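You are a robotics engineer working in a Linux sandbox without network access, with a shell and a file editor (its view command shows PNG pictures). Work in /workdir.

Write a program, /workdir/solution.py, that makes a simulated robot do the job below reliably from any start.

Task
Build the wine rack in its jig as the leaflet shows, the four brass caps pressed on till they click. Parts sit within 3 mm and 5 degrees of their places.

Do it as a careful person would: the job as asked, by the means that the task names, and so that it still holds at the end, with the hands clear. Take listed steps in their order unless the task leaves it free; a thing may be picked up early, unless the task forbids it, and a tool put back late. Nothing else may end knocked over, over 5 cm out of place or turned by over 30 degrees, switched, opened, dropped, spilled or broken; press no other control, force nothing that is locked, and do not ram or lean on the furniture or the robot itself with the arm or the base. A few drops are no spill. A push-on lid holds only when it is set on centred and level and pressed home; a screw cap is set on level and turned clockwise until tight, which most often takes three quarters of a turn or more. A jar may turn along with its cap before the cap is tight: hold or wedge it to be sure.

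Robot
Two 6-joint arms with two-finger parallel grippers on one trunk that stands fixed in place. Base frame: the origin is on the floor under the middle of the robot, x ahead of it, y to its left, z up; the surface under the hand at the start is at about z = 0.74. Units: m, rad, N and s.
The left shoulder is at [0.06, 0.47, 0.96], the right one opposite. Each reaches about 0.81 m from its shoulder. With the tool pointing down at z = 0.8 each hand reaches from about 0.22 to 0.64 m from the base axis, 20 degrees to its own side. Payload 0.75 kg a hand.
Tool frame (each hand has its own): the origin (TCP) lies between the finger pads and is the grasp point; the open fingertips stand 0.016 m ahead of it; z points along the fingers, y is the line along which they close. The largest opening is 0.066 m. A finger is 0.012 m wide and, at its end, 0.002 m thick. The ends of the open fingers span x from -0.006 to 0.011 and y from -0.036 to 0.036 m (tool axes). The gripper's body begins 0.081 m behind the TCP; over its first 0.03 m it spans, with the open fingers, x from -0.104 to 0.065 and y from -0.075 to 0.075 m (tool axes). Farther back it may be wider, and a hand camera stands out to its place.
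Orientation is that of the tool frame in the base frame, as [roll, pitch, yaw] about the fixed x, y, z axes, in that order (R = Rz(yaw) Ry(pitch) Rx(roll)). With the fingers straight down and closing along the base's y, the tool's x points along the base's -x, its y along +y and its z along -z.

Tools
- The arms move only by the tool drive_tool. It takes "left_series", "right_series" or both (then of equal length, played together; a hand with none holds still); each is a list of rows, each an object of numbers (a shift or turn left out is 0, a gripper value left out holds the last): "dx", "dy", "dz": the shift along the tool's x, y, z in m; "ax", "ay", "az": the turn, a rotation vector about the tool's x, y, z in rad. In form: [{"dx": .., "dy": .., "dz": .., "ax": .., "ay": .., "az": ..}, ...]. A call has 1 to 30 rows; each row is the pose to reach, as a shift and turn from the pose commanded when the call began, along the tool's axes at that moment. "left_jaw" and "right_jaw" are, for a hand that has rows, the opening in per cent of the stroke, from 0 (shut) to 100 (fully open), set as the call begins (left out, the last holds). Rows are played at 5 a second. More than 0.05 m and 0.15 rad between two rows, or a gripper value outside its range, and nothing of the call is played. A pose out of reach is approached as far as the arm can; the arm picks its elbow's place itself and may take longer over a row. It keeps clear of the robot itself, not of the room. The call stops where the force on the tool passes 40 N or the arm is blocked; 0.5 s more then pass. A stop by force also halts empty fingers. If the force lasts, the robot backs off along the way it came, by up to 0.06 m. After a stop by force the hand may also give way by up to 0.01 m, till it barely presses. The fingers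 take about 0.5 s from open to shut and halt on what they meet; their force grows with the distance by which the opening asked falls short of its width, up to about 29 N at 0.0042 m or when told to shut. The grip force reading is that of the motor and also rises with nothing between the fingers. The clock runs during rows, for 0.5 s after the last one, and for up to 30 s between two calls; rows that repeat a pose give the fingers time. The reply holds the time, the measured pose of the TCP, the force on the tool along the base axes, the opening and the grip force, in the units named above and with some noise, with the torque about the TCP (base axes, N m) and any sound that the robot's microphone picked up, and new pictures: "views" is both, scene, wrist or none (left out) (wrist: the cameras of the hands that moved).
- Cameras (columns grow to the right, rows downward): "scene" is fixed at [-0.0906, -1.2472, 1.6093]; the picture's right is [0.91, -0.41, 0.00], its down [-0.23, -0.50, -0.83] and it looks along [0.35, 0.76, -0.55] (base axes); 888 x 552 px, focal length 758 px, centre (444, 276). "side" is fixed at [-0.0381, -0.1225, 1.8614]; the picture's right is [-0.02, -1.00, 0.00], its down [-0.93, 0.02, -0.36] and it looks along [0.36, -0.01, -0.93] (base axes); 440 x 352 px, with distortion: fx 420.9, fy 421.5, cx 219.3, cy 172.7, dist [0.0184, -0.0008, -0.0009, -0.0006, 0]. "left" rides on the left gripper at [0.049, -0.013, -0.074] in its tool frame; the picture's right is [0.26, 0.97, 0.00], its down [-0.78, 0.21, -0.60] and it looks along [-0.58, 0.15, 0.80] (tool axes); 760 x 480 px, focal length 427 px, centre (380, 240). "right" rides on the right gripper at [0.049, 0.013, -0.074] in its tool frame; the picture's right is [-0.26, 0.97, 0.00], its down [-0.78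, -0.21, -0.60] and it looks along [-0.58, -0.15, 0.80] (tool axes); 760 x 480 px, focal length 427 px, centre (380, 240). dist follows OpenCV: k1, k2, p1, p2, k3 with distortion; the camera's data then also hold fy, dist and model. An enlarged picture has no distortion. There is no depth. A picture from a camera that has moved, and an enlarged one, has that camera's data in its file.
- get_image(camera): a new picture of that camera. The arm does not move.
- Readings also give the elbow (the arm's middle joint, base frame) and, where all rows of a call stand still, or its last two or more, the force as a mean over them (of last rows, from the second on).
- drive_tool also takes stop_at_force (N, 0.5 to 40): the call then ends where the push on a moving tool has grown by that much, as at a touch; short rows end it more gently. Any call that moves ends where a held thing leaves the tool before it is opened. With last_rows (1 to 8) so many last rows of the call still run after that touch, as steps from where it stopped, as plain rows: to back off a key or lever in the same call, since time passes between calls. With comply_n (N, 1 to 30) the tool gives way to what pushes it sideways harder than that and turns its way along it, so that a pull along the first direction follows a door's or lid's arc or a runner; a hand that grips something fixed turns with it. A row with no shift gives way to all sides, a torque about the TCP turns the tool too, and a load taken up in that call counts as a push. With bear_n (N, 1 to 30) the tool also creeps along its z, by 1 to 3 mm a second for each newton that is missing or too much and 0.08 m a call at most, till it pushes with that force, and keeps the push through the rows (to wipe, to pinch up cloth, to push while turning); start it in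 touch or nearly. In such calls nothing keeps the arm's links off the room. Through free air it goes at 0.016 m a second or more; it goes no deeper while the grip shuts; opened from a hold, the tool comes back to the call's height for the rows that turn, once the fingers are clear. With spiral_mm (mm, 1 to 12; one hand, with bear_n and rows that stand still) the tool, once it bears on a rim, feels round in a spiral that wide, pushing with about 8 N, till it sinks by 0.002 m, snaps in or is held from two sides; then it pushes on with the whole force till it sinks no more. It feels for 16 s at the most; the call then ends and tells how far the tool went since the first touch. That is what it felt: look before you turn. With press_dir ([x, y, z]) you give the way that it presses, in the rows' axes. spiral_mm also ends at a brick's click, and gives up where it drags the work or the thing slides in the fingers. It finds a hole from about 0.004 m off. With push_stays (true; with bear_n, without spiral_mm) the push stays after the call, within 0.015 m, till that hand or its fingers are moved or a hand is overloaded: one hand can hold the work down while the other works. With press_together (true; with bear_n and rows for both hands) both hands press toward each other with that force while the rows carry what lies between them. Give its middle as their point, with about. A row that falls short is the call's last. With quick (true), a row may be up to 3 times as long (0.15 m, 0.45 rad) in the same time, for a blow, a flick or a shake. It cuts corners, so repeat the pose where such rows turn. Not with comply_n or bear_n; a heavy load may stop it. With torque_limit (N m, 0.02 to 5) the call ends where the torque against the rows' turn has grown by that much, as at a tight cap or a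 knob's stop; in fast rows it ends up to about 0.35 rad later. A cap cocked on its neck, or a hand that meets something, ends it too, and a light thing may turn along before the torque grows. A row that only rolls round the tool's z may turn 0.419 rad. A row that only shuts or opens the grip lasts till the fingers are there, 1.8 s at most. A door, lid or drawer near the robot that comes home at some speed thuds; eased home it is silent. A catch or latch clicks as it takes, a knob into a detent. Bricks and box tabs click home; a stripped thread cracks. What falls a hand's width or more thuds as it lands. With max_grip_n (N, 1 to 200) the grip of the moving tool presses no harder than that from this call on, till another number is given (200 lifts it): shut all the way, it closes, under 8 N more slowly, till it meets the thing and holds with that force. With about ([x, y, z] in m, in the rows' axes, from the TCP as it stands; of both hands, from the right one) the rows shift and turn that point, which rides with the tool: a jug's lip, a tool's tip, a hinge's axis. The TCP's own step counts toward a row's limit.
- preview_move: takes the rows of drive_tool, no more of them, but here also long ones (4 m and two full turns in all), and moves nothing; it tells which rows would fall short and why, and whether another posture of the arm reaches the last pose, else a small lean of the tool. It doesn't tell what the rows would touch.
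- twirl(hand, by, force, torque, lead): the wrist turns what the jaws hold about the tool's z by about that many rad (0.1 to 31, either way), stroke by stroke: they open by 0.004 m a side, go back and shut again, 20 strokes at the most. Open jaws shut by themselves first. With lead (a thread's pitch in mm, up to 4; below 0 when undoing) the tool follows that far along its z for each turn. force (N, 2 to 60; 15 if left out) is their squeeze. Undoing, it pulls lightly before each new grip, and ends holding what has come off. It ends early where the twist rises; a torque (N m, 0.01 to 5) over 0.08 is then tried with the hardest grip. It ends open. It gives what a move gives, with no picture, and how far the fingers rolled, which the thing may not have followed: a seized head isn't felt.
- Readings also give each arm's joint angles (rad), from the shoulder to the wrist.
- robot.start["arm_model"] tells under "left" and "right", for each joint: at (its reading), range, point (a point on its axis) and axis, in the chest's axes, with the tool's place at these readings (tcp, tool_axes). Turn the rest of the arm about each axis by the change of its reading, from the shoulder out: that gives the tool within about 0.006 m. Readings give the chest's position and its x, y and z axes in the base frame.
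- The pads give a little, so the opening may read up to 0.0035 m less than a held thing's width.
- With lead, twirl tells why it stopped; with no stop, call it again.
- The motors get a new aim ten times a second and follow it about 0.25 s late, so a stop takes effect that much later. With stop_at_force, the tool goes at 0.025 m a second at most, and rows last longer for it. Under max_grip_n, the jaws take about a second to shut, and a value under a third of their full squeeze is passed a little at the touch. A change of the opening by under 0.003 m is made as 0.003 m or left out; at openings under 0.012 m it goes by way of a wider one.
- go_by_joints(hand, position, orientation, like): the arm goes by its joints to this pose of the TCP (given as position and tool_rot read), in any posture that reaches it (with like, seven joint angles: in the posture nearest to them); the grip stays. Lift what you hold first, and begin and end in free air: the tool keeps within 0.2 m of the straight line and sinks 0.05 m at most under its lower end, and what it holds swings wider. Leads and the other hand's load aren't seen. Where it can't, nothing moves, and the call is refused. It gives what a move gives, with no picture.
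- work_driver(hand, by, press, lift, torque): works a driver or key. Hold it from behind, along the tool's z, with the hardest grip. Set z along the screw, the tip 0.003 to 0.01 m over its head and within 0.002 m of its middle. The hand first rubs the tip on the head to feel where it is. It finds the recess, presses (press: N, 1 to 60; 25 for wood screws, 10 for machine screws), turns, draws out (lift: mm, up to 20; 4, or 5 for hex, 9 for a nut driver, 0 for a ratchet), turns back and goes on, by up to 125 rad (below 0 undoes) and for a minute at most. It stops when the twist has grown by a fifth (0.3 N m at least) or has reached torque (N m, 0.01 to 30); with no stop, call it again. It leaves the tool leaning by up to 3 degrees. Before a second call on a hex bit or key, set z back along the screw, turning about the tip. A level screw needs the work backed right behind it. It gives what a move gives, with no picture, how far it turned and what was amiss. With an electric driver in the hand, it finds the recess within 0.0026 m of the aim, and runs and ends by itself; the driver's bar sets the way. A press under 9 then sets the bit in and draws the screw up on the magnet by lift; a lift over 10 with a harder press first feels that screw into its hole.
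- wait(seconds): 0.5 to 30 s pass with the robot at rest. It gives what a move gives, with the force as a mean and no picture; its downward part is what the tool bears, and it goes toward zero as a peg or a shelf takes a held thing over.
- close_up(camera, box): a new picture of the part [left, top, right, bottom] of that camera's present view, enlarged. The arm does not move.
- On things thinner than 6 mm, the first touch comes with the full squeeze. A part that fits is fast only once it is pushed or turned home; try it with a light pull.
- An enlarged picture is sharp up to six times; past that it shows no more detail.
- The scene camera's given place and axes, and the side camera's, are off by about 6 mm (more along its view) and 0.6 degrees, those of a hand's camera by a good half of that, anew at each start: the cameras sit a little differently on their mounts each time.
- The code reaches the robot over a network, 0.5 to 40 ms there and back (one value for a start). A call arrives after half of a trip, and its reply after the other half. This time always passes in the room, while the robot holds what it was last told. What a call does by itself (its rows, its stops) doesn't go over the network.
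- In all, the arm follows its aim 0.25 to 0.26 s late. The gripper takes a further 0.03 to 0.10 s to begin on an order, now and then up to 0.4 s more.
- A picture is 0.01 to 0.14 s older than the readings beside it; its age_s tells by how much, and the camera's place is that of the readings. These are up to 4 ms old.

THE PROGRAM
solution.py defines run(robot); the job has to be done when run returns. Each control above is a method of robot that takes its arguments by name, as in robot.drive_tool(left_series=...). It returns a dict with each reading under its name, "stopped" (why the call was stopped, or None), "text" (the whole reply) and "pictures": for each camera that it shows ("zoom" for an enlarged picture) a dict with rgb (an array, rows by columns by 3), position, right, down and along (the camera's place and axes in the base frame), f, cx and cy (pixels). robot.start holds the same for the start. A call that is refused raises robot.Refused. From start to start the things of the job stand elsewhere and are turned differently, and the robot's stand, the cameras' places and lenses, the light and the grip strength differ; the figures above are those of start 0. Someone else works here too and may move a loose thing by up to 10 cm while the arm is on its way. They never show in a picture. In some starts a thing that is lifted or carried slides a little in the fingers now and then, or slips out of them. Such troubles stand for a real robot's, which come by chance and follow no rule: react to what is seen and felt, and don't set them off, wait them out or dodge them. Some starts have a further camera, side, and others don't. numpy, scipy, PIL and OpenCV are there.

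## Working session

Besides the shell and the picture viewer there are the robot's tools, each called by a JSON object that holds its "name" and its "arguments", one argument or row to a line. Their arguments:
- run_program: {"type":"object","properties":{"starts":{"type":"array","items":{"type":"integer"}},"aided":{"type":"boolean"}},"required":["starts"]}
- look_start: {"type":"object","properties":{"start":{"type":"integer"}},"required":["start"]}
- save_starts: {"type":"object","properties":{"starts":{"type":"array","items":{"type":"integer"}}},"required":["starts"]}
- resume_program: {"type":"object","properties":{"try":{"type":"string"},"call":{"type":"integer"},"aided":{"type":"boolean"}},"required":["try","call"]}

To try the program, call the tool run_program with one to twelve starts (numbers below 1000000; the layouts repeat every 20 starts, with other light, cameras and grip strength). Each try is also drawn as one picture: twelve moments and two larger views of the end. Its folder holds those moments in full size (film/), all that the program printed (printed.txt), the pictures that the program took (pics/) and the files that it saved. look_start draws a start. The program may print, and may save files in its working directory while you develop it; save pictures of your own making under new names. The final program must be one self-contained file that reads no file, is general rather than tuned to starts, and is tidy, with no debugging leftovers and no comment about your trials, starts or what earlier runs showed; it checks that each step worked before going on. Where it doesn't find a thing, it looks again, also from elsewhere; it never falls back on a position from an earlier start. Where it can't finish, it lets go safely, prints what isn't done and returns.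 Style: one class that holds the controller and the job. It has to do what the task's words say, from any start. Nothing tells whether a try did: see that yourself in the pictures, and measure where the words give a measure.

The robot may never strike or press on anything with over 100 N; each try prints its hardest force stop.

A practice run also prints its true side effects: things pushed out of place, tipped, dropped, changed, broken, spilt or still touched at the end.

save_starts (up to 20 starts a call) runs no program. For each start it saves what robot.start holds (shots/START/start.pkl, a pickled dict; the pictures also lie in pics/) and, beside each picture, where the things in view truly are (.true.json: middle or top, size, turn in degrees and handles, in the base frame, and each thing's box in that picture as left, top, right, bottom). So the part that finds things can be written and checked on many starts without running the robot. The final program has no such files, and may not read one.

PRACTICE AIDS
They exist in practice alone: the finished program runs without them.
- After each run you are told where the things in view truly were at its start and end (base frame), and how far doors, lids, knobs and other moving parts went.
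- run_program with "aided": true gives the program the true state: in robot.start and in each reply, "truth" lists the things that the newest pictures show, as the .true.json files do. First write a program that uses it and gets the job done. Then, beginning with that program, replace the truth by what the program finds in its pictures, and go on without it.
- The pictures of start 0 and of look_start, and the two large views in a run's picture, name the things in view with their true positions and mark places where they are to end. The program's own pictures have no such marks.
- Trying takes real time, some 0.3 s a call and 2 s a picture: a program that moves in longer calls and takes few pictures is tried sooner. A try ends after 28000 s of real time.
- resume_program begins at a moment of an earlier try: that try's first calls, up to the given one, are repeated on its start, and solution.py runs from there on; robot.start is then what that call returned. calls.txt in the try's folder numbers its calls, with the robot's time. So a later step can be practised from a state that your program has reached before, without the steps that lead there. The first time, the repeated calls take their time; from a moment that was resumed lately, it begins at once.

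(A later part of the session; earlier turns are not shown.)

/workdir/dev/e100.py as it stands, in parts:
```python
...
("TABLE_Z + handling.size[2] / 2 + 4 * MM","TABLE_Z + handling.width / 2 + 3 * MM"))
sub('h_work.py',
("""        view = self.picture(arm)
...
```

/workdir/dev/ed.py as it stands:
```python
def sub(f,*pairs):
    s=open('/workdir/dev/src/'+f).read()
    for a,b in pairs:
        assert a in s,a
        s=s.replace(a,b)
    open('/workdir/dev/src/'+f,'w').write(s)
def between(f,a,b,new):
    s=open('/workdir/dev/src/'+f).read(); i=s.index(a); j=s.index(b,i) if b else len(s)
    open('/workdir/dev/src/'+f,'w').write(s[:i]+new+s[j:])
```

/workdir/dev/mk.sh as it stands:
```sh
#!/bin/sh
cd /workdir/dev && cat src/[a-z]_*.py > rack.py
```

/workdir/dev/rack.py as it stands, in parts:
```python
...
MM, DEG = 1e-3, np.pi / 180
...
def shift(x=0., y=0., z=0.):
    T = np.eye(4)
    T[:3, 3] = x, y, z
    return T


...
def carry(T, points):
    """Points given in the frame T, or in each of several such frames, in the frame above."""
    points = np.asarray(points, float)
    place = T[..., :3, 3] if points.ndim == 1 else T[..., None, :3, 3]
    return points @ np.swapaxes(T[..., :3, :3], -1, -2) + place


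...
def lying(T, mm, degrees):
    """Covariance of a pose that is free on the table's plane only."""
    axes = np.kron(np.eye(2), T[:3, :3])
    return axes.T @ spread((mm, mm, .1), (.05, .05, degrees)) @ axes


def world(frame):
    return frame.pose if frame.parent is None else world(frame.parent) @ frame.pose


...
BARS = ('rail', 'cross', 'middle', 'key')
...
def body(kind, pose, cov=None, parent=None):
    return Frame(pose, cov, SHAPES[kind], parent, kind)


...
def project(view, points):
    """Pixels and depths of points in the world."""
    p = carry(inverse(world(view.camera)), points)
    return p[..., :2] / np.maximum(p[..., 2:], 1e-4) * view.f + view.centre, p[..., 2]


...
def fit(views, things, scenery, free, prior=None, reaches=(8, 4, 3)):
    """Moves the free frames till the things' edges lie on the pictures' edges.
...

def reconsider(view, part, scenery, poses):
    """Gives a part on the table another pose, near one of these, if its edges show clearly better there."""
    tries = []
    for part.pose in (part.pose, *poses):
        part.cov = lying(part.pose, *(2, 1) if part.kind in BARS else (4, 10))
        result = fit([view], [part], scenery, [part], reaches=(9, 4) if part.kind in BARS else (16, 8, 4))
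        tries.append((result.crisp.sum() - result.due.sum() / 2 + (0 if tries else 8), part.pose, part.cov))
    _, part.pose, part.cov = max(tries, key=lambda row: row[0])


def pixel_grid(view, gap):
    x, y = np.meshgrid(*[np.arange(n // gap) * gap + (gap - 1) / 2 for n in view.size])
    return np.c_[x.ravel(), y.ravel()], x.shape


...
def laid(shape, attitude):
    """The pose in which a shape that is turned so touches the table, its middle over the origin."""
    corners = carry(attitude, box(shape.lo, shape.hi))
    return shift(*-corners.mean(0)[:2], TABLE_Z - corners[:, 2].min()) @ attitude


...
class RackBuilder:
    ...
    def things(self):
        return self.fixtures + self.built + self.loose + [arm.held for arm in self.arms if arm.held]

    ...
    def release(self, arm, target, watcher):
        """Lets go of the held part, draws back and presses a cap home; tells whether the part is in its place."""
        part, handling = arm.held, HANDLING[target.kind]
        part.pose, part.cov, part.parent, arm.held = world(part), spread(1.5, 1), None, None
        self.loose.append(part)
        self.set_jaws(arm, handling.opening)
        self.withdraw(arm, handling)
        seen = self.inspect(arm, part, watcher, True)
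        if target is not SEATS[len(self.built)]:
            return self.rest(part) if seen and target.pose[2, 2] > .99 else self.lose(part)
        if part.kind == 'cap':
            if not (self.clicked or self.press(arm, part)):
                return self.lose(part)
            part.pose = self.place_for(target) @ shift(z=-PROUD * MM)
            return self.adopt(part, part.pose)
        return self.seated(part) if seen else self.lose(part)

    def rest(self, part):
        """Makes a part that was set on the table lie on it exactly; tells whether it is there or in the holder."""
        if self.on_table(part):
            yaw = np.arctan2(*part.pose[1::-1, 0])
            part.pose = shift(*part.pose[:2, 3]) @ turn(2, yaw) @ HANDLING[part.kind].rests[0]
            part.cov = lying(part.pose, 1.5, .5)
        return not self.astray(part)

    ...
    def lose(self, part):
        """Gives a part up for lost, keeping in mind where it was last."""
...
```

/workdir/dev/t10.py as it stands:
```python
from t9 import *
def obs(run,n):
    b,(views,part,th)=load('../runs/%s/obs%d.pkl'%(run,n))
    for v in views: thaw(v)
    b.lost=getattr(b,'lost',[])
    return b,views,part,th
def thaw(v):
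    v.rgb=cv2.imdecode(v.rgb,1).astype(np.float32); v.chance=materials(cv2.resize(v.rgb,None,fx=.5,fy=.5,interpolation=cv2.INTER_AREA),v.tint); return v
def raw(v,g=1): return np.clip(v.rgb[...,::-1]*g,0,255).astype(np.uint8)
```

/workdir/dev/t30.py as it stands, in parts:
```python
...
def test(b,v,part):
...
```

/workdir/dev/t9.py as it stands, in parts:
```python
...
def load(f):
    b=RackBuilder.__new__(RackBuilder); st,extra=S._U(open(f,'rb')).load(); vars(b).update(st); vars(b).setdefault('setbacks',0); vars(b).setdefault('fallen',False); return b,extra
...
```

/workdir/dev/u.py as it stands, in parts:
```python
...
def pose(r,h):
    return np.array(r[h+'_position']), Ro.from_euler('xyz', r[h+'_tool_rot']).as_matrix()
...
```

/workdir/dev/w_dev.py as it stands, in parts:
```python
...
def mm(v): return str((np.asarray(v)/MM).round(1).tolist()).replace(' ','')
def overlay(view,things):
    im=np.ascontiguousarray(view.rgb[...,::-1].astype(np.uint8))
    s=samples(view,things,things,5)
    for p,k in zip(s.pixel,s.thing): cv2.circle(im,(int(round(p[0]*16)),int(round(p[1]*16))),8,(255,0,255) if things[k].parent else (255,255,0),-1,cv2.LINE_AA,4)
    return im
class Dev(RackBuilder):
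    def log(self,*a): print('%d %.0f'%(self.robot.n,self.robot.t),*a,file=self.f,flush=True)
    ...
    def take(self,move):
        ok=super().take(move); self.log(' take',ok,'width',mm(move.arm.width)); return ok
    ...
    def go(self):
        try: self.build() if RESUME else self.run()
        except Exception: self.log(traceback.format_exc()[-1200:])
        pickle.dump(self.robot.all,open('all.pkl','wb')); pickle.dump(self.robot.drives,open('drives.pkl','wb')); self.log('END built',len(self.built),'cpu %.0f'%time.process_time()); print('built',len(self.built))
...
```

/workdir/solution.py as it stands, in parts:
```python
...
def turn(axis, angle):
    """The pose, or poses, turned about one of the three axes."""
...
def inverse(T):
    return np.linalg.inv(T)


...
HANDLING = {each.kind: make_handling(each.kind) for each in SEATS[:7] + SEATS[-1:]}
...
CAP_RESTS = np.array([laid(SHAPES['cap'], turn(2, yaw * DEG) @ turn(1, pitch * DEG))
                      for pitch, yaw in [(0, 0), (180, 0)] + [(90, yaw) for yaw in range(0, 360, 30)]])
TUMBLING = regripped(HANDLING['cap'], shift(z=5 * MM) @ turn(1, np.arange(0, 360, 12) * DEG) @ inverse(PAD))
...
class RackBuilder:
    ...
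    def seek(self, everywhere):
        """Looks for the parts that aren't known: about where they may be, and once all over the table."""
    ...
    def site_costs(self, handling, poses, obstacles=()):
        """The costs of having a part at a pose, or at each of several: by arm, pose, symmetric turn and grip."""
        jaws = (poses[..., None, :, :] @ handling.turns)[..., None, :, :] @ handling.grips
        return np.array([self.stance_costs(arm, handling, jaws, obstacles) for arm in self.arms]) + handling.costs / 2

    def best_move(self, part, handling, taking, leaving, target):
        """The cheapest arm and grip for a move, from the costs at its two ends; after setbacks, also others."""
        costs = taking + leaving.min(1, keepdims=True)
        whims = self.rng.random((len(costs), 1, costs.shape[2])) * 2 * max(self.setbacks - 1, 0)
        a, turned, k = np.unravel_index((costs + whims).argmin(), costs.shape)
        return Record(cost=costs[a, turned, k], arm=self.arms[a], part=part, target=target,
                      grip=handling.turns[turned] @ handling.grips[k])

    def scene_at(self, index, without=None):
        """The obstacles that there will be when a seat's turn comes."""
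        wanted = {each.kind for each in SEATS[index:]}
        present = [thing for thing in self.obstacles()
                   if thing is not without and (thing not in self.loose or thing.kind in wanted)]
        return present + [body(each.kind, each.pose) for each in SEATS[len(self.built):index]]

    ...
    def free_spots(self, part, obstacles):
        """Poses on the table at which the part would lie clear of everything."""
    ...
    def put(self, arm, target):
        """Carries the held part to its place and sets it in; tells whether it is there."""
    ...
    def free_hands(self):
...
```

```bash
cd /workdir/dev; cut -c1-200 ../runs/029_start60/dbg.txt | grep -vE 'settle True|push|levers|dip' | head -90
```

```text
999 0 PLAN 16 cap right cost 0.0 tilt 6 roll 0 at [-0.0,0.0,7.5] from [176.4,-315.0,-7.9] to [-104.0,-104.0,143.0] 5.1s
1003 1749   obs True r 0.5mm 0.06d  0.1s
1003 1749   obs True r 0.0mm 0.02d part [-0.0,0.1,-0.0] [0.4, -0.0, -0.0]  [sup 0.74 part 24,30/34 fill 0.91] 0.1s
1003 1749  take False width 31.9
1003 1749 PLAN 16 cap right cost 0.0 tilt 6 roll 0 at [0.0,0.0,7.5] from [130.6,-397.3,-8.3] to [-104.0,-104.0,143.0] 3.4s
1007 1762   obs True r 0.1mm 0.01d  0.1s
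1007 1762   obs True r 0.1mm 0.01d part [0.0,-0.0,-0.0] [-0.0, -0.0, 4.6]  [sup 0.63 part 35,47/56 fill 0.93] 0.2s
1013 1770   obs True r 0.0mm 0.00d part [0.3,-0.1,-1.7] [0.1, -0.6, -0.0]  [sup 0.71 part 48,66/68 fill 0.88] 0.2s
1013 1770  take True width 20.5
1019 1782  watcher True [-58.0,168.3,161.3] 0.4s
1021 1782   obs True r 0.5mm 0.07d l 0.3mm 0.08d part [0.1,0.0,-0.2] [-0.0, -0.1, 0.0]  [sup 0.59 part 80,115/119 fill 0.76] 0.6s
1024 1785   obs True r 0.2mm 0.04d l 0.2mm 0.05d part [0.0,0.0,-0.0] [-0.0, 0.0, -0.0]  [sup 0.58 part 78,113/117 fill 0.72] 0.7s
1027 1787   obs True r 0.3mm 0.05d l 0.1mm 0.02d part [-0.1,-0.0,0.3] [-0.0, -0.0, -0.0]  [sup 0.58 part 77,113/116 fill 0.72] 1.2s
1027 1787  enter True [[-0.2,-0.1,5.2],[-0.2,-0.1,5.2]]
1027 1787  lower True [[-0.2,-0.1,-0.8],[-0.2,-0.1,-0.8]]
1031 1792   obs True r 0.1mm 0.04d l 0.2mm 0.06d part [0.0,-0.2,-0.6] [-0.8, -0.1, 0.1]  [sup 0.58 part 72,101/115 fill 0.78] 1.3s
1037 1801    HEARD snap
1038 1803  press True
1038 1803  release True [0.6,0.2,-2.0]
1038 1803 PLAN 17 cap left cost 0.3 tilt 30 roll 0 at [0.0,0.0,8.8] from [197.8,232.6,-8.1] to [-104.0,104.0,143.0] 2.3s
1042 1813   obs True l 0.8mm 0.14d  0.2s
1042 1813   obs True l 0.1mm 0.08d part [0.0,-0.0,-0.0] [-0.0, 0.0, -0.7]  [sup 0.64 part 35,49/61 fill 0.92] 0.2s
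1049 1822   obs True l 0.8mm 0.15d part [1.5,-0.0,-1.4] [-0.0, 0.2, -0.1]  [sup 0.67 part 51,71/77 fill 0.90] 0.3s
1049 1822  take True width 20.6
1054 1835  watcher True [89.1,-154.2,159.2] 0.4s
1056 1835   obs True l 0.6mm 0.10d r 0.5mm 0.08d part [-0.2,0.0,0.2] [0.0, -0.3, -0.0]  [sup 0.63 part 82,115/124 fill 0.82] 0.8s
1059 1837   obs True l 0.4mm 0.03d r 0.4mm 0.10d part [0.0,0.0,-0.0] [-0.1, -0.1, -0.1]  [sup 0.62 part 81,113/121 fill 0.84] 0.8s
1062 1840   obs True l 0.5mm 0.11d r 0.2mm 0.04d part [0.1,0.0,-0.2] [0.0, 0.0, -0.0]  [sup 0.64 part 82,113/122 fill 0.84] 1.5s
1062 1840  enter True [[-0.5,0.5,5.7],[-0.5,0.5,5.7]]
1062 1840  lower True [[-0.5,0.5,-0.3],[-0.5,0.5,-0.3]]
1066 1845   obs True l 0.3mm 0.06d r 0.2mm 0.07d part [-0.3,0.1,-0.1] [0.2, 0.3, -0.1]  [sup 0.62 part 77,103/118 fill 0.83] 1.3s
1075 1858    HEARD snap
1076 1860  press True
1076 1860  release True [0.4,-0.2,-2.0]
1076 1860 PLAN 18 cap right cost 0.1 tilt 18 roll 0 at [-0.0,0.0,8.3] from [176.9,-148.7,-8.4] to [104.0,-104.0,143.0] 1.8s
1080 1868   obs True r 0.2mm 0.15d  0.2s
1080 1868   obs True r 0.1mm 0.08d part [-0.1,-0.0,-0.0] [-0.0, -0.0, 0.3]  [sup 0.61 part 33,43/59 fill 0.95] 0.2s
1085 1875   obs True r 0.2mm 0.11d part [0.2,-0.1,-0.7] [0.1, -0.4, -0.0]  [sup 0.61 part 45,63/72 fill 0.87] 0.3s
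1085 1875  take True width 20.5
1090 1891  watcher True [-62.9,288.2,164.9] 0.3s
1092 1891   obs True r 0.3mm 0.12d l 0.4mm 0.13d part [0.1,-0.0,-0.3] [-0.0, 0.1, -0.0]  [sup 0.60 part 62,93/102 fill 0.76] 0.9s
1095 1894   obs True r 0.1mm 0.03d l 0.2mm 0.03d part [0.1,0.0,-0.1] [0.0, 0.3, -0.0]  [sup 0.59 part 66,91/102 fill 0.77] 1.0s
1098 1897   obs True r 0.2mm 0.04d l 0.1mm 0.01d part [0.0,0.0,-0.1] [-0.0, 0.2, -0.0]  [sup 0.62 part 64,91/101 fill 0.75] 1.7s
1098 1897  enter True [[0.1,0.2,5.5],[0.1,0.2,5.5]]
1098 1897  lower True [[0.1,0.2,-0.5],[0.1,0.2,-0.5]]
1102 1902   obs True r 0.3mm 0.12d l 0.1mm 0.01d part [0.3,-0.2,-0.4] [-0.3, 0.2, -0.0]  [sup 0.61 part 60,85/94 fill 0.77] 1.6s
1109 1913    HEARD snap
1110 1915  press True
1110 1915  release True [0.5,0.1,-2.0]
1110 1915 PLAN 19 cap right cost 1.4 tilt -108 roll 0 at [0.0,0.0,5.0] from [167.7,-314.6,3.0] to [80.0,-285.5,3.0] 9.0s
1114 1931   obs True r 0.2mm 0.02d  0.2s
1114 1931   obs True r 0.1mm 0.01d part [0.0,-0.0,0.2] [0.3, 0.0, 0.0]  [sup 0.67 part 37,53/56 fill 0.79] 0.2s
1120 1940   obs True r 0.0mm 0.00d part [-0.4,-0.1,0.5] [-0.0, 0.2, -0.1]  [sup 0.53 part 38,63/73 fill 0.70] 0.2s
1120 1940  take True width 20.4
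1124 1948   obs True r 0.0mm 0.00d part [0.0,-0.0,0.0] [-0.0, 0.2, -0.1]  [sup 0.59 part 43,63/73 fill 0.57] 0.1s
1126 1949   obs True r 0.0mm 0.00d part [-0.1,-0.0,0.1] [-0.0, 0.1, -0.1]  [sup 0.58 part 42,65/73 fill 0.56] 0.2s
1130 1954   obs True r 0.1mm 0.01d part [1.6,-0.1,0.0] [-0.3, 0.7, -0.0]  [sup 0.66 part 36,52/55 fill 0.71] 0.4s
1130 1954  LOSE cap [80.5,-285.8,1.9]
1130 1954  release False [0.5,-0.3,-1.1]
1137 1966   obs False r 0.0mm 0.00d  0.9s
1140 1970   obs True r 0.2mm 0.10d  0.2s
1143 1975   obs True r 0.1mm 0.05d  0.3s
1143 1975 survey [] []
1143 1975 PLAN 19 cap right cost 0.1 tilt 30 roll 0 at [0.0,0.0,8.8] from [80.7,-291.7,-8.0] to [104.0,104.0,143.0] 1.3s
1147 1984   obs False r 0.0mm 0.00d  0.9s
1147 1984   obs True r 0.2mm 0.01d part [0.0,-0.0,-0.0] [-0.2, -0.0, 0.0]  [sup 0.71 part 27,35/38 fill 0.93] 0.1s
1147 1984  take False width 32.0
1154 1998   obs True l 0.6mm 0.10d  0.4s
1157 2003   obs True l 0.3mm 0.12d  0.2s
1160 2007   obs True l 0.1mm 0.04d  0.1s
1163 2010   obs True l 0.1mm 0.08d  0.3s
1166 2014   obs True l 0.1mm 0.09d  0.1s
1169 2018   obs True l 0.1mm 0.05d  0.3s
1174 2030   obs True l 0.4mm 0.06d  0.4s
1180 2040   obs True r 0.4mm 0.13d  0.6s
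1183 2045   obs True r 0.2mm 0.04d  0.2s
1186 2049   obs True r 0.2mm 0.09d  0.2s
1189 2054   obs True r 0.2mm 0.07d  0.4s
1192 2058   obs True r 0.1mm 0.07d  0.2s
1195 2061   obs True r 0.2mm 0.02d  0.3s
1198 2065   obs True r 0.1mm 0.11d  0.5s
1198 2065 survey [] []
1198 2065 PLAN 19 cap right cost 0.3 tilt 42 roll 0 at [0.0,0.0,9.1] from [79.9,-285.4,3.0] to [104.0,104.0,143.0] 0.9s
1202 2074   obs True r 0.2mm 0.06d  0.4s
1202 2074   obs True r 0.1mm 0.01d part [0.0,0.0,-0.1] [-0.1, 0.0, 0.0]  [sup 0.57 part 39,52/56 fill 0.77] 0.4s
1208 2082   obs True r 0.3mm 0.14d part [-1.1,-0.0,0.5] [0.0, 0.4, 0.0]  [sup 0.56 part 39,56/70 fill 0.76] 0.4s
1208 2082  take True width 20.4
1213 2098  watcher True [43.7,131.4,195.6] 0.3s
1215 2098   obs True r 0.1mm 0.14d l 0.2mm 0.05d part [0.2,0.1,0.6] [0.1, 1.8, 0.1]  [sup 0.64 part 68,95/121 fill 0.85] 0.9s
1218 2101   obs True r 0.2mm 0.06d l 0.2mm 0.07d part [0.1,-0.0,0.0] [-0.0, 1.0, -0.0]  [sup 0.63 part 75,106/122 fill 0.83] 0.8s
```

View /workdir/runs/029_start60/film.png

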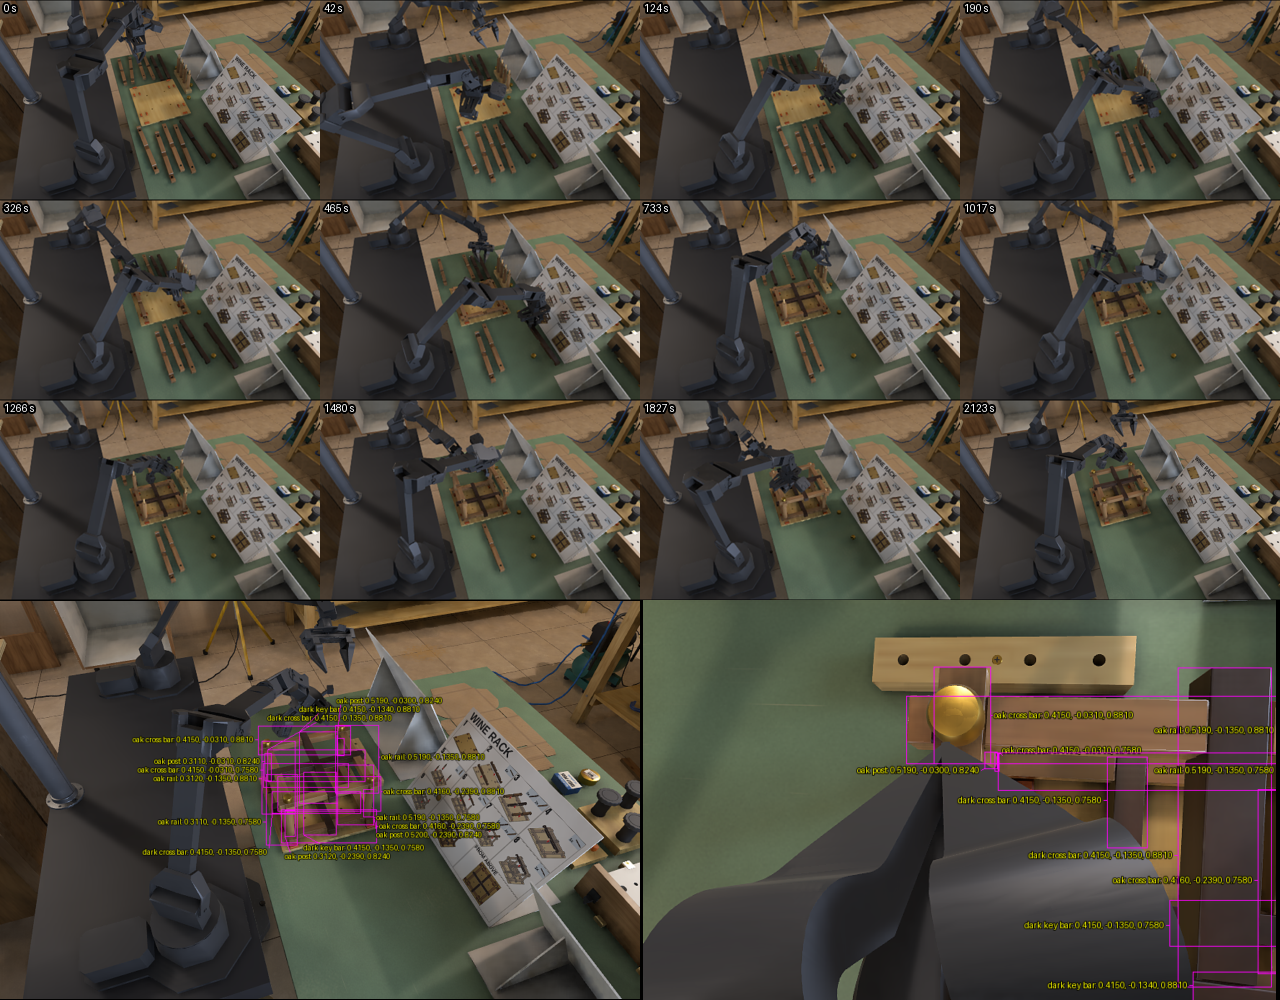

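```bash
cd /workdir/dev; cat use.sh; cat > w_y.py <<'EOF'
class Lay(Dev):
    staged=False
    def force(self,part,handling,rest):
        now=self.scene_at(len(self.built),part)
        spots=self.free_spots(part,now)@inverse(HANDLING[part.kind].rests[0])@rest
        spots=np.r_[spots,spots@inverse(rest)@turn(2,np.pi)@rest]
        spots=spots[(np.abs(spots[:,1,3])<.42)&(spots[:,0,3]>-.2)]
        taking=self.site_costs(handling,part.pose,now)
        est=(self.site_costs(handling,spots)+taking.min(1,keepdims=True)[:,None]).min((0,2,3))
        moves=[self.best_move(part,handling,taking,self.site_costs(handling,spots[k],now),Record(kind=part.kind,pose=spots[k],depth=0)) for k in np.argsort(est)[:60:3]]
        m=min(moves,key=lambda m:m.cost); self.log('FORCE',part.kind,m.arm.name,'%.1f'%m.cost,mm(part.pose[:3,3]),mm(m.target.pose[:3,3]),m.target.pose[:3,2].round(1))
        if m.cost<np.inf and self.take(m):
            self.put(m.arm,m.target); self.free_hands(); return True
    def step(self):
        if len(self.built)==8 and not self.staged:
            self.staged=True
            cap=min([p for p in self.loose if p.kind=='cap'],key=lambda p:abs(abs(p.pose[1,3])-.28)+abs(p.pose[0,3]))
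            if self.force(cap,TUMBLING,CAP_RESTS[2]):
                self.lost=[]; self.loose.append(cap); self.fallen=True
                self.force(cap,TUMBLING,CAP_RESTS[1])
                self.seek(False)
            post=[p for p in self.loose if p.kind=='post'][0]
            self.force(post,HANDLING['post'],HANDLING['post'].rests[0]); self.fallen=True
            self.seek(False)
        return super().step()
def run(robot): Lay(robot).go()
EOF
./use.sh w_dev.py; cat w_y.py >> ../solution.py
```

```text
#!/bin/sh
cd /workdir/dev && ./mk.sh && cat rack.py $1 > ../solution.py
```

{"name": "run_program", "arguments": {
  "starts": [62,63]
}}

```text
start 62: the program ran to its end; ended at 1674 s after 978 calls; force stops 0; side effects: none; picture: runs/030_start62/film.png
truly, at the start (base frame, m): oak rail middle [0.254, 0.346, 0.749], turned -92.0 degrees; oak rail middle [0.343, -0.333, 0.749], turned -87.0 degrees; oak cross bar middle [0.451, -0.259, 0.749], turned -89.0 degrees; oak cross bar middle [0.395, 0.339, 0.749], turned -87.0 degrees; dark cross bar middle [0.496, 0.304, 0.749], turned -91.0 degrees; dark key bar middle [0.536, -0.267, 0.749], turned -92.0 degrees; oak rail middle [0.321, 0.286, 0.749], turned -87.0 degrees; oak rail middle [0.272, -0.294, 0.749], turned -92.0 degrees; oak cross bar middle [0.408, -0.285, 0.749], turned -91.0 degrees; oak cross bar middle [0.449, 0.318, 0.749], turned -89.0 degrees; dark cross bar middle [0.496, -0.285, 0.749], turned -90.0 degrees; dark key bar middle [0.551, 0.313, 0.749], turned -94.0 degrees; oak post middle [0.598, 0.19, 0.819], turned 90.0 degrees; oak post middle [0.598, 0.14, 0.819], turned 90.0 degrees; oak post middle [0.598, 0.09, 0.819], turned 90.0 degrees;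 oak post middle [0.598, 0.04, 0.819], turned 90.0 degrees
truly, at the end (base frame, m): oak rail middle [0.519, 0.015, 0.758], turned -90.0 degrees; oak rail middle [0.519, 0.015, 0.881], turned 90.0 degrees; oak cross bar middle [0.416, -0.089, 0.758], turned -180.0 degrees; oak cross bar middle [0.415, 0.119, 0.881], turned -180.0 degrees; dark cross bar middle [0.415, 0.015, 0.758], turned 0.0 degrees; dark key bar middle [0.415, 0.015, 0.758], turned -90.0 degrees; oak rail middle [0.311, 0.015, 0.758], turned 90.0 degrees; oak rail middle [0.312, 0.014, 0.881], turned 90.0 degrees; oak cross bar middle [0.416, -0.089, 0.881], turned -180.0 degrees; oak cross bar middle [0.415, 0.119, 0.758], turned -180.0 degrees; dark cross bar middle [0.416, 0.015, 0.881], turned -180.0 degrees; dark key bar middle [0.416, 0.015, 0.881], turned -90.0 degrees; oak post middle [0.311, 0.118, 0.824], turned -44.0 degrees; oak post middle [0.312, -0.09, 0.824], turned -14.0 degrees; oak post middle [0.519, 0.119, 0.824], turned 164.0 degrees; oak post middle [0.52, -0.089, 0.824], turned 75.0 degrees
The rack is built; all caps have clicked.
built 20

start 63: the program ran to its end; ended at 2109 s after 1206 calls; force stops 0; side effects: none; picture: runs/030_start63/film.png
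truly, at the start (base frame, m): oak rail middle [0.332, 0.234, 0.749], turned -83.0 degrees; oak rail middle [0.378, -0.421, 0.749], turned -91.0 degrees; oak cross bar middle [0.481, -0.357, 0.749], turned -87.0 degrees; oak cross bar middle [0.448, 0.225, 0.749], turned -88.0 degrees; dark cross bar middle [0.544, 0.228, 0.749], turned -90.0 degrees; dark key bar middle [0.589, -0.411, 0.749], turned -90.0 degrees; oak rail middle [0.391, 0.217, 0.749], turned -87.0 degrees; oak rail middle [0.314, -0.398, 0.749], turned -94.0 degrees; oak cross bar middle [0.43, -0.36, 0.749], turned -86.0 degrees; oak cross bar middle [0.49, 0.199, 0.749], turned -89.0 degrees; dark cross bar middle [0.536, -0.403, 0.749], turned -89.0 degrees; dark key bar middle [0.639, 0.243, 0.749], turned -103.0 degrees; oak post middle [0.648, 0.09, 0.819], turned 90.0 degrees; oak post middle [0.648, 0.04, 0.819], turned 90.0 degrees; oak post middle [0.648, -0.01, 0.819], turned 90.0 degrees; oak post middle [0.648, -0.06, 0.819], turned 90.0 degrees
truly, at the end (base frame, m): oak rail middle [0.361, -0.085, 0.758], turned 90.0 degrees; oak rail middle [0.57, -0.085, 0.881], turned -90.0 degrees; oak cross bar middle [0.465, -0.189, 0.881], turned -180.0 degrees; oak cross bar middle [0.466, 0.02, 0.758], turned 0.0 degrees; dark cross bar middle [0.466, -0.085, 0.881], turned 0.0 degrees; dark key bar middle [0.465, -0.085, 0.881], turned -90.0 degrees; oak rail middle [0.362, -0.085, 0.881], turned 90.0 degrees; oak rail middle [0.569, -0.085, 0.758], turned 90.0 degrees; oak cross bar middle [0.466, -0.189, 0.758], turned 180.0 degrees; oak cross bar middle [0.466, 0.019, 0.881], turned 0.0 degrees; dark cross bar middle [0.466, -0.084, 0.758], turned 0.0 degrees; dark key bar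 middle [0.466, -0.084, 0.758], turned -90.0 degrees; oak post middle [0.362, 0.019, 0.824], turned -31.0 degrees; oak post middle [0.57, 0.019, 0.824], turned 84.0 degrees; oak post middle [0.362, -0.189, 0.824], turned 30.0 degrees; oak post middle [0.57, -0.188, 0.824], turned 165.0 degrees
The rack is built; all caps have clicked.
built 20
```

```bash
cd /workdir/dev; for s in 62 63; do grep -E 'FORCE|PLAN|False|LOSE|survey|STOP|failed|ASIDE|LETGO|EXC|END' ../runs/030_start$s/dbg.txt | awk '/FORCE/{f=1} f' | cut -c1-170; echo; done
```

```text
376 656 FORCE cap left 1.4 [188.1,261.7,-8.1] [32.0,373.5,3.0] [0. 1. 0.]
394 689   obs False l 0.0mm 0.00d part [0.0,0.0,-0.0] [0.0, 0.0, 0.0]  [sup 0.50 part 24,42/71 fill 0.71] [sup 0.50 part 23,42/71 fill 0.72] [sup 0.51 part 23,40/71 fill 
398 695  LOSE cap [34.9,374.0,2.6]
398 695  release False [2.9,0.5,-0.4]
398 695 FORCE cap left 0.2 [34.9,374.0,2.6] [-40.0,164.0,5.0] [ 0.  0. -1.]
419 741  LOSE cap [-37.4,163.2,4.8]
419 741  release False [2.6,-0.8,-0.2]
432 762 survey [] []
432 762 FORCE post left 0.2 [183.3,75.2,13.6] [80.0,323.0,2.0] [0. 1. 0.]
453 808  LOSE post [79.6,323.6,2.4]
453 808  release False [-0.4,0.6,0.5]
463 823 survey [] []
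463 823 PLAN 8 post left cost 0.7 tilt 48 roll 0 at [0.0,0.0,80.1] from [183.6,24.5,13.4] to [104.0,-104.0,18.0] 5.9s
493 869 PLAN 9 post left cost 0.2 tilt 42 roll 0 at [0.0,0.0,50.1] from [79.7,322.2,2.0] to [104.0,104.0,18.0] 1.3s
525 919 PLAN 10 rail right cost 0.3 tilt 36 roll 0 at [20.0,0.0,1.0] from [-71.0,-348.2,0.9] to [104.0,0.0,132.0] 1.5s
562 979 PLAN 11 rail right cost 0.1 tilt 18 roll 0 at [20.0,0.0,0.3] from [-143.5,-309.3,0.3] to [-104.0,0.0,132.0] 1.5s
590 1030  enter False [[-0.3,-0.2,-0.3],[1.0,-0.5,10.1]]
603 1044 PLAN 12 cross left cost 0.0 tilt 6 roll 0 at [-20.0,0.0,-0.5] from [-19.9,323.2,0.4] to [0.0,104.0,132.0] 1.7s
636 1097 PLAN 13 cross right cost 0.0 tilt 6 roll 0 at [-20.0,0.0,-0.5] from [-7.2,-300.6,0.1] to [0.0,-104.0,132.0] 0.8s
659 1136  enter False [[-0.4,-1.3,0.1],[-0.3,-0.3,7.1]]
672 1148 PLAN 14 middle right cost 0.2 tilt 18 roll 0 at [-20.0,0.0,0.3] from [81.6,-301.1,-0.6] to [0.0,0.0,132.0] 0.8s
707 1216 PLAN 15 key left cost 0.0 tilt 12 roll 0 at [20.0,0.0,-0.1] from [136.6,298.1,0.2] to [0.0,0.0,132.0] 0.7s
742 1270 PLAN 16 cap right cost 0.0 tilt 6 roll 0 at [-0.0,0.0,7.5] from [183.2,-360.0,-8.1] to [-104.0,-104.0,143.0] 4.8s
778 1340 PLAN 17 cap left cost 0.0 tilt 12 roll 0 at [0.0,0.0,7.9] from [-37.2,166.1,-7.7] to [-104.0,104.0,143.0] 2.8s
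782 1350  take False width 33.0
782 1350 PLAN 17 cap left cost 0.1 tilt 24 roll 0 at [0.0,0.0,8.6] from [-159.7,164.2,-8.5] to [-104.0,104.0,143.0] 2.7s
815 1398 PLAN 18 cap right cost 0.2 tilt 24 roll 0 at [-0.0,-0.0,8.6] from [199.2,-198.8,-8.4] to [104.0,-104.0,143.0] 1.4s
850 1449 PLAN 19 cap left cost 1.6 tilt -144 roll 0 at [0.0,-0.0,5.0] from [-37.0,164.1,5.0] to [56.0,445.5,3.0] 23.9s
872 1503  LOSE cap [55.5,446.3,0.2]
872 1503  release False [-0.5,0.8,-2.8]
881 1520   obs False l 0.0mm 0.00d  0.2s
884 1524   obs False l 0.0mm 0.00d  0.2s
884 1524 survey [] []
884 1524 PLAN 19 cap left cost 0.0 tilt 12 roll 0 at [0.0,0.0,7.9] from [57.1,447.3,-8.0] to [104.0,104.0,143.0] 0.7s
887 1530   obs False l 0.0mm 0.00d  0.9s
887 1530  take False width 32.0
897 1547   obs False l 0.0mm 0.00d  0.7s
903 1555   obs False l 0.0mm 0.00d  0.6s
906 1558   obs False l 0.0mm 0.00d  0.5s
920 1582   obs False r 0.0mm 0.00d  0.7s
926 1590   obs False r 0.0mm 0.00d  0.1s
932 1597 survey [] []
932 1597 PLAN 19 cap left cost 0.2 tilt 42 roll 0 at [0.0,0.0,9.1] from [55.9,441.3,3.0] to [104.0,104.0,143.0] 0.6s
978 1674 END built 20 cpu 402

360 655 FORCE cap left 1.1 [-112.7,164.4,-8.0] [-16.0,397.5,3.0] [0. 1. 0.]
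378 690   obs False l 0.0mm 0.00d part [0.0,0.0,-0.0] [0.0, -0.0, -0.0]  [sup 0.49 part 23,43/69 fill 0.69] [sup 0.49 part 24,42/69 fill 0.71] [sup 0.49 part 23,41/69 fil
382 697  LOSE cap [-15.9,397.3,2.6]
382 697  release False [0.1,-0.2,-0.4]
382 697 FORCE cap left 1.3 [-15.9,397.3,2.6] [-40.0,380.0,5.0] [ 0.  0. -1.]
402 736  LOSE cap [-40.0,379.6,6.0]
402 736  release False [0.0,-0.4,1.0]
415 764 survey [] []
415 764 FORCE post left 0.8 [182.9,124.7,13.7] [-16.0,203.0,2.0] [0. 1. 0.]
434 805  LOSE post [-16.4,202.4,2.2]
434 805  release False [-0.4,-0.6,0.3]
444 823 survey [] []
444 823 PLAN 8 post right cost 0.6 tilt 48 roll 0 at [0.0,0.0,65.1] from [183.0,25.0,13.4] to [104.0,-104.0,18.0] 5.2s
476 885 PLAN 9 post left cost 0.4 tilt 48 roll 0 at [0.0,0.0,50.1] from [-16.1,201.3,1.9] to [104.0,104.0,18.0] 0.9s
506 929 PLAN 10 rail right cost 0.3 tilt 36 roll 0 at [-20.0,0.0,1.0] from [-87.6,-336.1,0.3] to [104.0,0.0,132.0] 1.3s
541 984 PLAN 11 rail left cost 0.1 tilt 18 roll 0 at [-20.0,0.0,0.3] from [-74.1,302.2,0.1] to [-104.0,0.0,132.0] 1.1s
573 1040 PLAN 12 cross left cost 0.1 tilt 18 roll 0 at [20.0,0.0,0.3] from [25.9,284.1,0.0] to [0.0,104.0,132.0] 1.4s
604 1094 PLAN 13 cross right cost 0.0 tilt 6 roll 0 at [-20.0,0.0,-0.5] from [15.6,-272.4,0.0] to [0.0,-104.0,132.0] 0.8s
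637 1151 PLAN 14 middle left cost 1.5 tilt -48 roll 0 at [60.0,-0.0,1.1] from [79.6,314.1,-0.4] to [0.0,0.0,132.0] 0.6s
642 1164   obs False l 0.0mm 0.00d part [0.0,-0.0,-0.0] [-0.0, 0.0, 0.0]  1.4s
642 1164  LOSE middle [79.6,314.1,-0.4]
642 1164  take False width 30.0
655 1190 survey [] []
655 1190 PLAN 14 middle left cost 1.3 tilt -48 roll 0 at [60.0,-0.0,1.1] from [79.2,312.9,0.9] to [0.0,0.0,132.0] 0.7s
663 1212    STOP stopped in row 6 (left hand): the held thing left the tool; the commanded pose is now the 
663 1212  take False width 0.0
663 1212  LOSE middle [79.4,312.4,34.6]
719 1300   obs False l 0.0mm 0.00d  0.5s
722 1305 survey [] []
722 1305 PLAN 14 middle left cost 1.5 tilt -48 roll 0 at [48.0,-0.0,1.1] from [80.1,314.5,1.0] to [0.0,0.0,132.0] 0.8s
754 1369 PLAN 15 key right cost 0.1 tilt 12 roll 0 at [-20.0,0.0,-0.1] from [124.2,-326.8,-0.4] to [0.0,0.0,132.0] 1.3s
789 1426 PLAN 16 cap right cost 0.0 tilt 12 roll 0 at [0.0,0.0,7.9] from [177.7,-347.1,-8.3] to [-104.0,-104.0,143.0] 4.1s
827 1491 PLAN 17 cap right cost 0.1 tilt 24 roll 0 at [-0.0,-0.0,8.6] from [158.6,-157.2,-8.5] to [-104.0,104.0,143.0] 2.4s
865 1554 PLAN 18 cap right cost 0.1 tilt 18 roll 0 at [0.0,0.0,8.3] from [172.3,-215.4,-8.3] to [104.0,-104.0,143.0] 1.5s
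900 1610 PLAN 19 cap left cost 0.2 tilt 36 roll 0 at [0.0,0.0,9.0] from [-40.7,381.2,-7.4] to [104.0,104.0,143.0] 0.8s
905 1622   obs False l 0.0mm 0.00d  0.6s
905 1622  take False width 33.0
905 1622 PLAN 19 cap left cost 1.7 tilt -144 roll 0 at [0.0,-0.0,5.0] from [-40.0,379.5,5.0] to [-40.0,397.5,3.0] 5.7s
924 1654   obs False l 0.0mm 0.00d part [0.0,0.0,0.0] [-0.0, 0.0, -0.0]  0.6s
924 1654  LOSE cap [-39.9,396.8,3.5]
924 1654  release False [0.1,-0.7,0.5]
936 1676   obs False l 0.0mm 0.00d  0.5s
942 1684   obs False l 0.0mm 0.00d  0.2s
960 1712   obs False r 0.0mm 0.00d  0.2s
966 1720   obs False r 0.0mm 0.00d  0.2s
969 1723   obs False r 0.0mm 0.00d  0.7s
980 1740   obs False l 0.0mm 0.00d  0.2s
983 1744   obs False l 0.0mm 0.00d  0.2s
983 1744 survey [] []
983 1744 PLAN 19 cap left cost 0.5 tilt -48 roll 0 at [0.0,0.0,9.1] from [-38.6,416.2,-8.0] to [104.0,104.0,143.0] 1.1s
987 1756   obs False l 0.0mm 0.00d  0.9s
1009 1794  enter False [[0.3,-0.2,-2.7],[0.3,-0.2,-2.7]]
1017 1804  enter False [[0.2,0.1,-2.6],[0.2,0.1,-2.6]]
1025 1816  enter False [[-0.3,0.3,-2.7],[-0.3,0.3,-2.7]]
1033 1827  enter False [[-0.1,0.6,-2.8],[-0.1,0.6,-2.8]]
1041 1840  enter False [[0.4,-0.8,-2.6],[0.4,-0.8,-2.6]]
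1049 1850  enter False [[-0.2,-0.3,-2.8],[-0.2,-0.3,-2.8]]
1057 1861  enter False [[0.3,0.0,-2.6],[0.3,0.0,-2.6]]
1065 1872  enter False [[0.2,0.1,-2.7],[0.2,0.1,-2.7]]
1068 1873   obs False l 0.0mm 0.00d r 0.0mm 0.00d part [0.0,0.0,0.0] [0.0, -0.0, 0.0]  [sup 0.57 part 29,41/74 fill 0.70] [sup 0.57 part 30,44/75 fill 0.71] [sup 0.58 par
1068 1873  ASIDE
1079 1894 PLAN 19 cap left cost 0.3 tilt 36 roll 0 at [-0.0,-0.0,9.0] from [-15.2,161.7,-8.0] to [104.0,104.0,143.0] 0.5s
1083 1904  take False width 32.3
1083 1904 PLAN 19 cap left cost 1.7 tilt -144 roll 0 at [0.0,-0.0,5.0] from [-14.4,164.5,5.0] to [-16.0,421.5,3.0] 6.4s
1102 1936  LOSE cap [-16.0,423.5,-0.0]
1102 1936  release False [0.0,2.0,-3.0]
1115 1961   obs False l 0.0mm 0.00d  0.2s
1121 1968   obs False l 0.0mm 0.00d  0.1s
1124 1972   obs False l 0.0mm 0.00d  0.4s
1139 1996   obs False r 0.0mm 0.00d  0.1s
1145 2004   obs False r 0.0mm 0.00d  0.1s
1148 2007   obs False r 0.0mm 0.00d  0.1s
1156 2020   obs False l 0.0mm 0.00d  0.1s
1159 2024   obs False l 0.0mm 0.00d  0.1s
1162 2029   obs False l 0.0mm 0.00d  0.2s
1162 2029 survey [] []
1162 2029 PLAN 19 cap left cost 0.3 tilt -36 roll 0 at [0.0,0.0,9.0] from [-14.2,423.8,-8.0] to [104.0,104.0,143.0] 0.7s
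1166 2040   obs False l 0.0mm 0.00d  2.3s
1166 2040  take False width 31.7
1166 2040 PLAN 19 cap left cost 0.3 tilt 48 roll 0 at [0.0,0.0,9.1] from [-15.1,418.4,2.9] to [104.0,104.0,143.0] 0.4s
1174 2054   obs False l 0.0mm 0.00d part [0.0,0.0,0.0] [0.0, 0.0, 0.0]  1.9s
1206 2108 END built 20 cpu 454
```

```bash
cd /workdir/dev; cat > t34.py <<'EOF'
from t30 import *
tiles=[]
for run,n in (('030_start63',905),('030_start63',924),('030_start63',987),('030_start63',1083),('030_start63',1166),('030_start62',887)):
    b,views,part,th=obs(run,n); v=views[0]; ov=S.overlay(v,b.things())
    out=test(b,v,part); s=np.array([o[0] for o in out]); k=s.argmax(); part.pose=out[k][1]
    print(n,s.round().astype(int),k,out[k][2:],'yaw',round(np.degrees(np.arctan2(part.pose[1,2],part.pose[0,2]))),mm(carry(part.pose,HANDLING['cap'].middle)))
    c,d=project(v,carry(world(part),np.array([[0,0,.007]]))); r=int(v.f*.02/d[0])
    t=[cv2.resize(cv2.getRectSubPix(im,(2*r,2*r),tuple(map(float,c[0]))),(200,200),interpolation=cv2.INTER_CUBIC) for im in (raw(v),ov,S.overlay(v,b.things()))]
    t=np.vstack(t+[cv2.resize(raw(v),(200,126))]); cv2.putText(t,str(n),(2,14),0,.5,(0,255,255),1); tiles.append(t)
cv2.imwrite('m1.png',np.hstack(tiles))
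EOF
python3 t34.py; grep -E '^(987|99[0-9]|100[0-9]) ' ../runs/030_start63/dbg.txt | cut -c1-200
```

```text
905 [ 1 24 -2  1  1 -6 -7 -2 -8 -3 -3  0 -6 -3] 1 (np.float64(53.0), np.int64(58)) yaw 86 [-40.0,379.4,-1.5]
924 [  3  10  -1  -5  -6  -5  -8 -10  -7   1   0  -6  -4  -4] 1 (np.float64(31.07028657002007), np.int64(43)) yaw -95 [-38.8,418.0,-1.5]
987 [  8  12  -1  -6  -2 -11  -1  -6  -1   0   2   8   3  -1] 1 (np.float64(36.985523638416225), np.int64(49)) yaw 70 [-37.6,417.3,-1.5]
1083 [ 0 20 -3 -3 -1 -1 -1 -6 -7 -6 -2 -1 -3 -4] 1 (np.float64(48.65853447113929), np.int64(58)) yaw 68 [-14.3,164.4,-1.5]
1166 [-5 -2 -3 -4 16 18  3  2 -1 -5  2 11 -3  0] 5 (np.float64(41.93962648634222), np.int64(47)) yaw 89 [-15.0,425.0,3.0]
887 [ -4 -10  -4  -7  15  13  17  -9  -2  -4   7   6   8  -3] 6 (np.float64(40.77008882630836), np.int64(47)) yaw 92 [56.2,447.8,3.0]
987 1756   obs False l 0.0mm 0.00d  0.9s
987 1756   obs True l 0.2mm 0.03d part [-0.2,-0.4,0.0] [0.0, -0.0, 1.4]  [sup 0.57 part 21,27/37 fill 0.83] 0.2s
992 1764   obs True l 0.0mm 0.00d part [-1.0,0.5,1.9] [-0.2, -0.7, 0.1]  [sup 0.43 part 16,19/39 fill 0.75] 0.2s
992 1764  take True width 20.5
998 1779  watcher True [51.7,-201.8,118.5] 0.4s
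1000 1779   obs True l 0.4mm 0.05d r 0.4mm 0.13d part [1.9,-0.3,-5.6] [0.0, 1.0, -0.0]  [sup 0.59 part 22,31/81 fill 0.60] [sup 0.58 part 24,33/85 fill 0.64] [sup 0.61 part 36,54/81 fill 0.73] 2.0s
1002 1784   settle True 2 [[-0.6,-0.7,1.5],[-0.6,-0.7,1.5]]
1004 1784   obs True l 0.3mm 0.11d r 0.3mm 0.06d part [0.0,-0.1,-0.1] [0.0, 2.1, -0.1]  [sup 0.56 part 32,45/78 fill 0.71] [sup 0.57 part 33,44/78 fill 0.69] 1.2s
1004 1784   dip [[0.1,-0.9,-4.2],[0.1,-0.9,-4.2]]
1005 1787   dip [[-1.9,1.1,-2.4],[-1.9,1.1,-2.4]]
1006 1788   dip [[-0.6,0.1,-2.5],[-0.6,0.1,-2.5]]
1007 1790   dip [[-0.9,-0.0,-2.5],[-0.9,-0.0,-2.5]]
1008 1792   dip [[0.5,0.1,-2.4],[0.5,0.1,-2.4]]
1009 1794   dip [[0.3,-0.2,-2.7],[0.3,-0.2,-2.7]]
1009 1794  enter False [[0.3,-0.2,-2.7],[0.3,-0.2,-2.7]]
```

View /workdir/dev/m1.png

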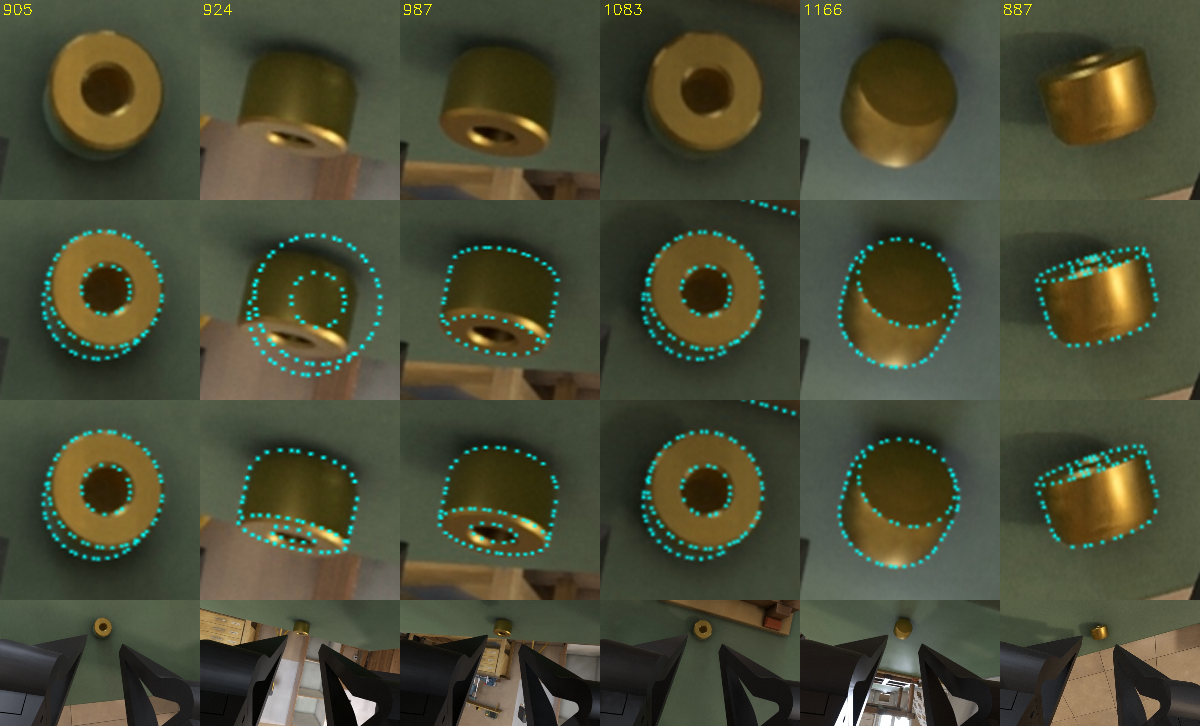

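```bash
cd /workdir/dev; cat > e103.py <<'EOF'
from ed import *
between('c_vision.py','def reconsider','def pixel_grid','''def reconsider(view, part, scenery, poses):
    """Gives a part on the table another pose, near one of these, if its edges show clearly better there."""
    doubt, reaches, margin = ((2, 1), (9, 4), 8) if part.kind in BARS else ((4, 10), (16, 8, 4), 3)
    tries = []
    for pose in (part.pose, *poses):
        part.pose, part.cov = pose, lying(pose, *doubt)
        result = fit([view], [part], scenery, [part], reaches=reaches)
        tries.append((result.crisp.sum() - result.due.sum() / 2 + (0 if tries else margin), part.pose, part.cov))
    _, part.pose, part.cov = max(tries, key=lambda row: row[0])


''')
sub('h_work.py',
("""            return self.rest(part) if seen and target.pose[2, 2] > .99 else self.lose(part)
""","""            tipped = part.kind in BARS and target.pose[2, 2] < .99
            return self.rest(part) if seen and not tipped else self.lose(part)
"""),
("""            yaw = np.arctan2(*part.pose[1::-1, 0])
            part.pose = shift(*part.pose[:2, 3]) @ turn(2, yaw) @ HANDLING[part.kind].rests[0]
""","""            upright, middle = part.pose[2, 2] > .7, carry(part.pose, HANDLING[part.kind].middle)
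            yaw = np.arctan2(*part.pose[1::-1, 0 if upright else 2])
            part.pose = shift(*middle[:2]) @ turn(2, yaw) @ laid(part.shape, turn(1, 0 if upright else 90 * DEG))
"""))
EOF
python3 e103.py; ./use.sh w_dev.py; awk 'length>120' rack.py; sed -n '/def reconsider/,/def pixel_grid/p' rack.py | tail -5; python3 -m pyflakes rack.py 2>&1 | head; python3 - <<'EOF'
from t10 import *
b,_=load('../runs/028_start60/state999.pkl')
for p in b.loose:
    a=p.pose.copy(); b.rest(p); print(p.kind,np.abs(a-p.pose).max().round(4))
c=body('cap',shift(.1,-.3)@turn(2,1)@CAP_RESTS[2]@turn(2,.5)); a=c.pose.copy(); b.rest(c); print((a-c.pose)[:,2:].round(4).T)
c=body('post',shift(.1,-.3)@turn(2,1)@HANDLING['post'].rests[1]); a=c.pose.copy(); b.rest(c); print((a-c.pose)[:,2:].round(4).T)
c=body('key',shift(.1,-.3)@turn(2,2.5)@HANDLING['key'].rests[0]); a=c.pose.copy(); b.rest(c); print(np.abs(a-c.pose).max())
EOF
cp -r src src_031
```

```text
        tries.append((result.crisp.sum() - result.due.sum() / 2 + (0 if tries else margin), part.pose, part.cov))
    _, part.pose, part.cov = max(tries, key=lambda row: row[0])


def pixel_grid(view, gap):
python3.13: No module named pyflakes
cap 0.001
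cap 0.0003
cap 0.0025
cap 0.0001
[[0. 0. 0. 0.]
 [0. 0. 0. 0.]]
[[-0.  0.  0.  0.]
 [ 0.  0.  0.  0.]]
0.0
```

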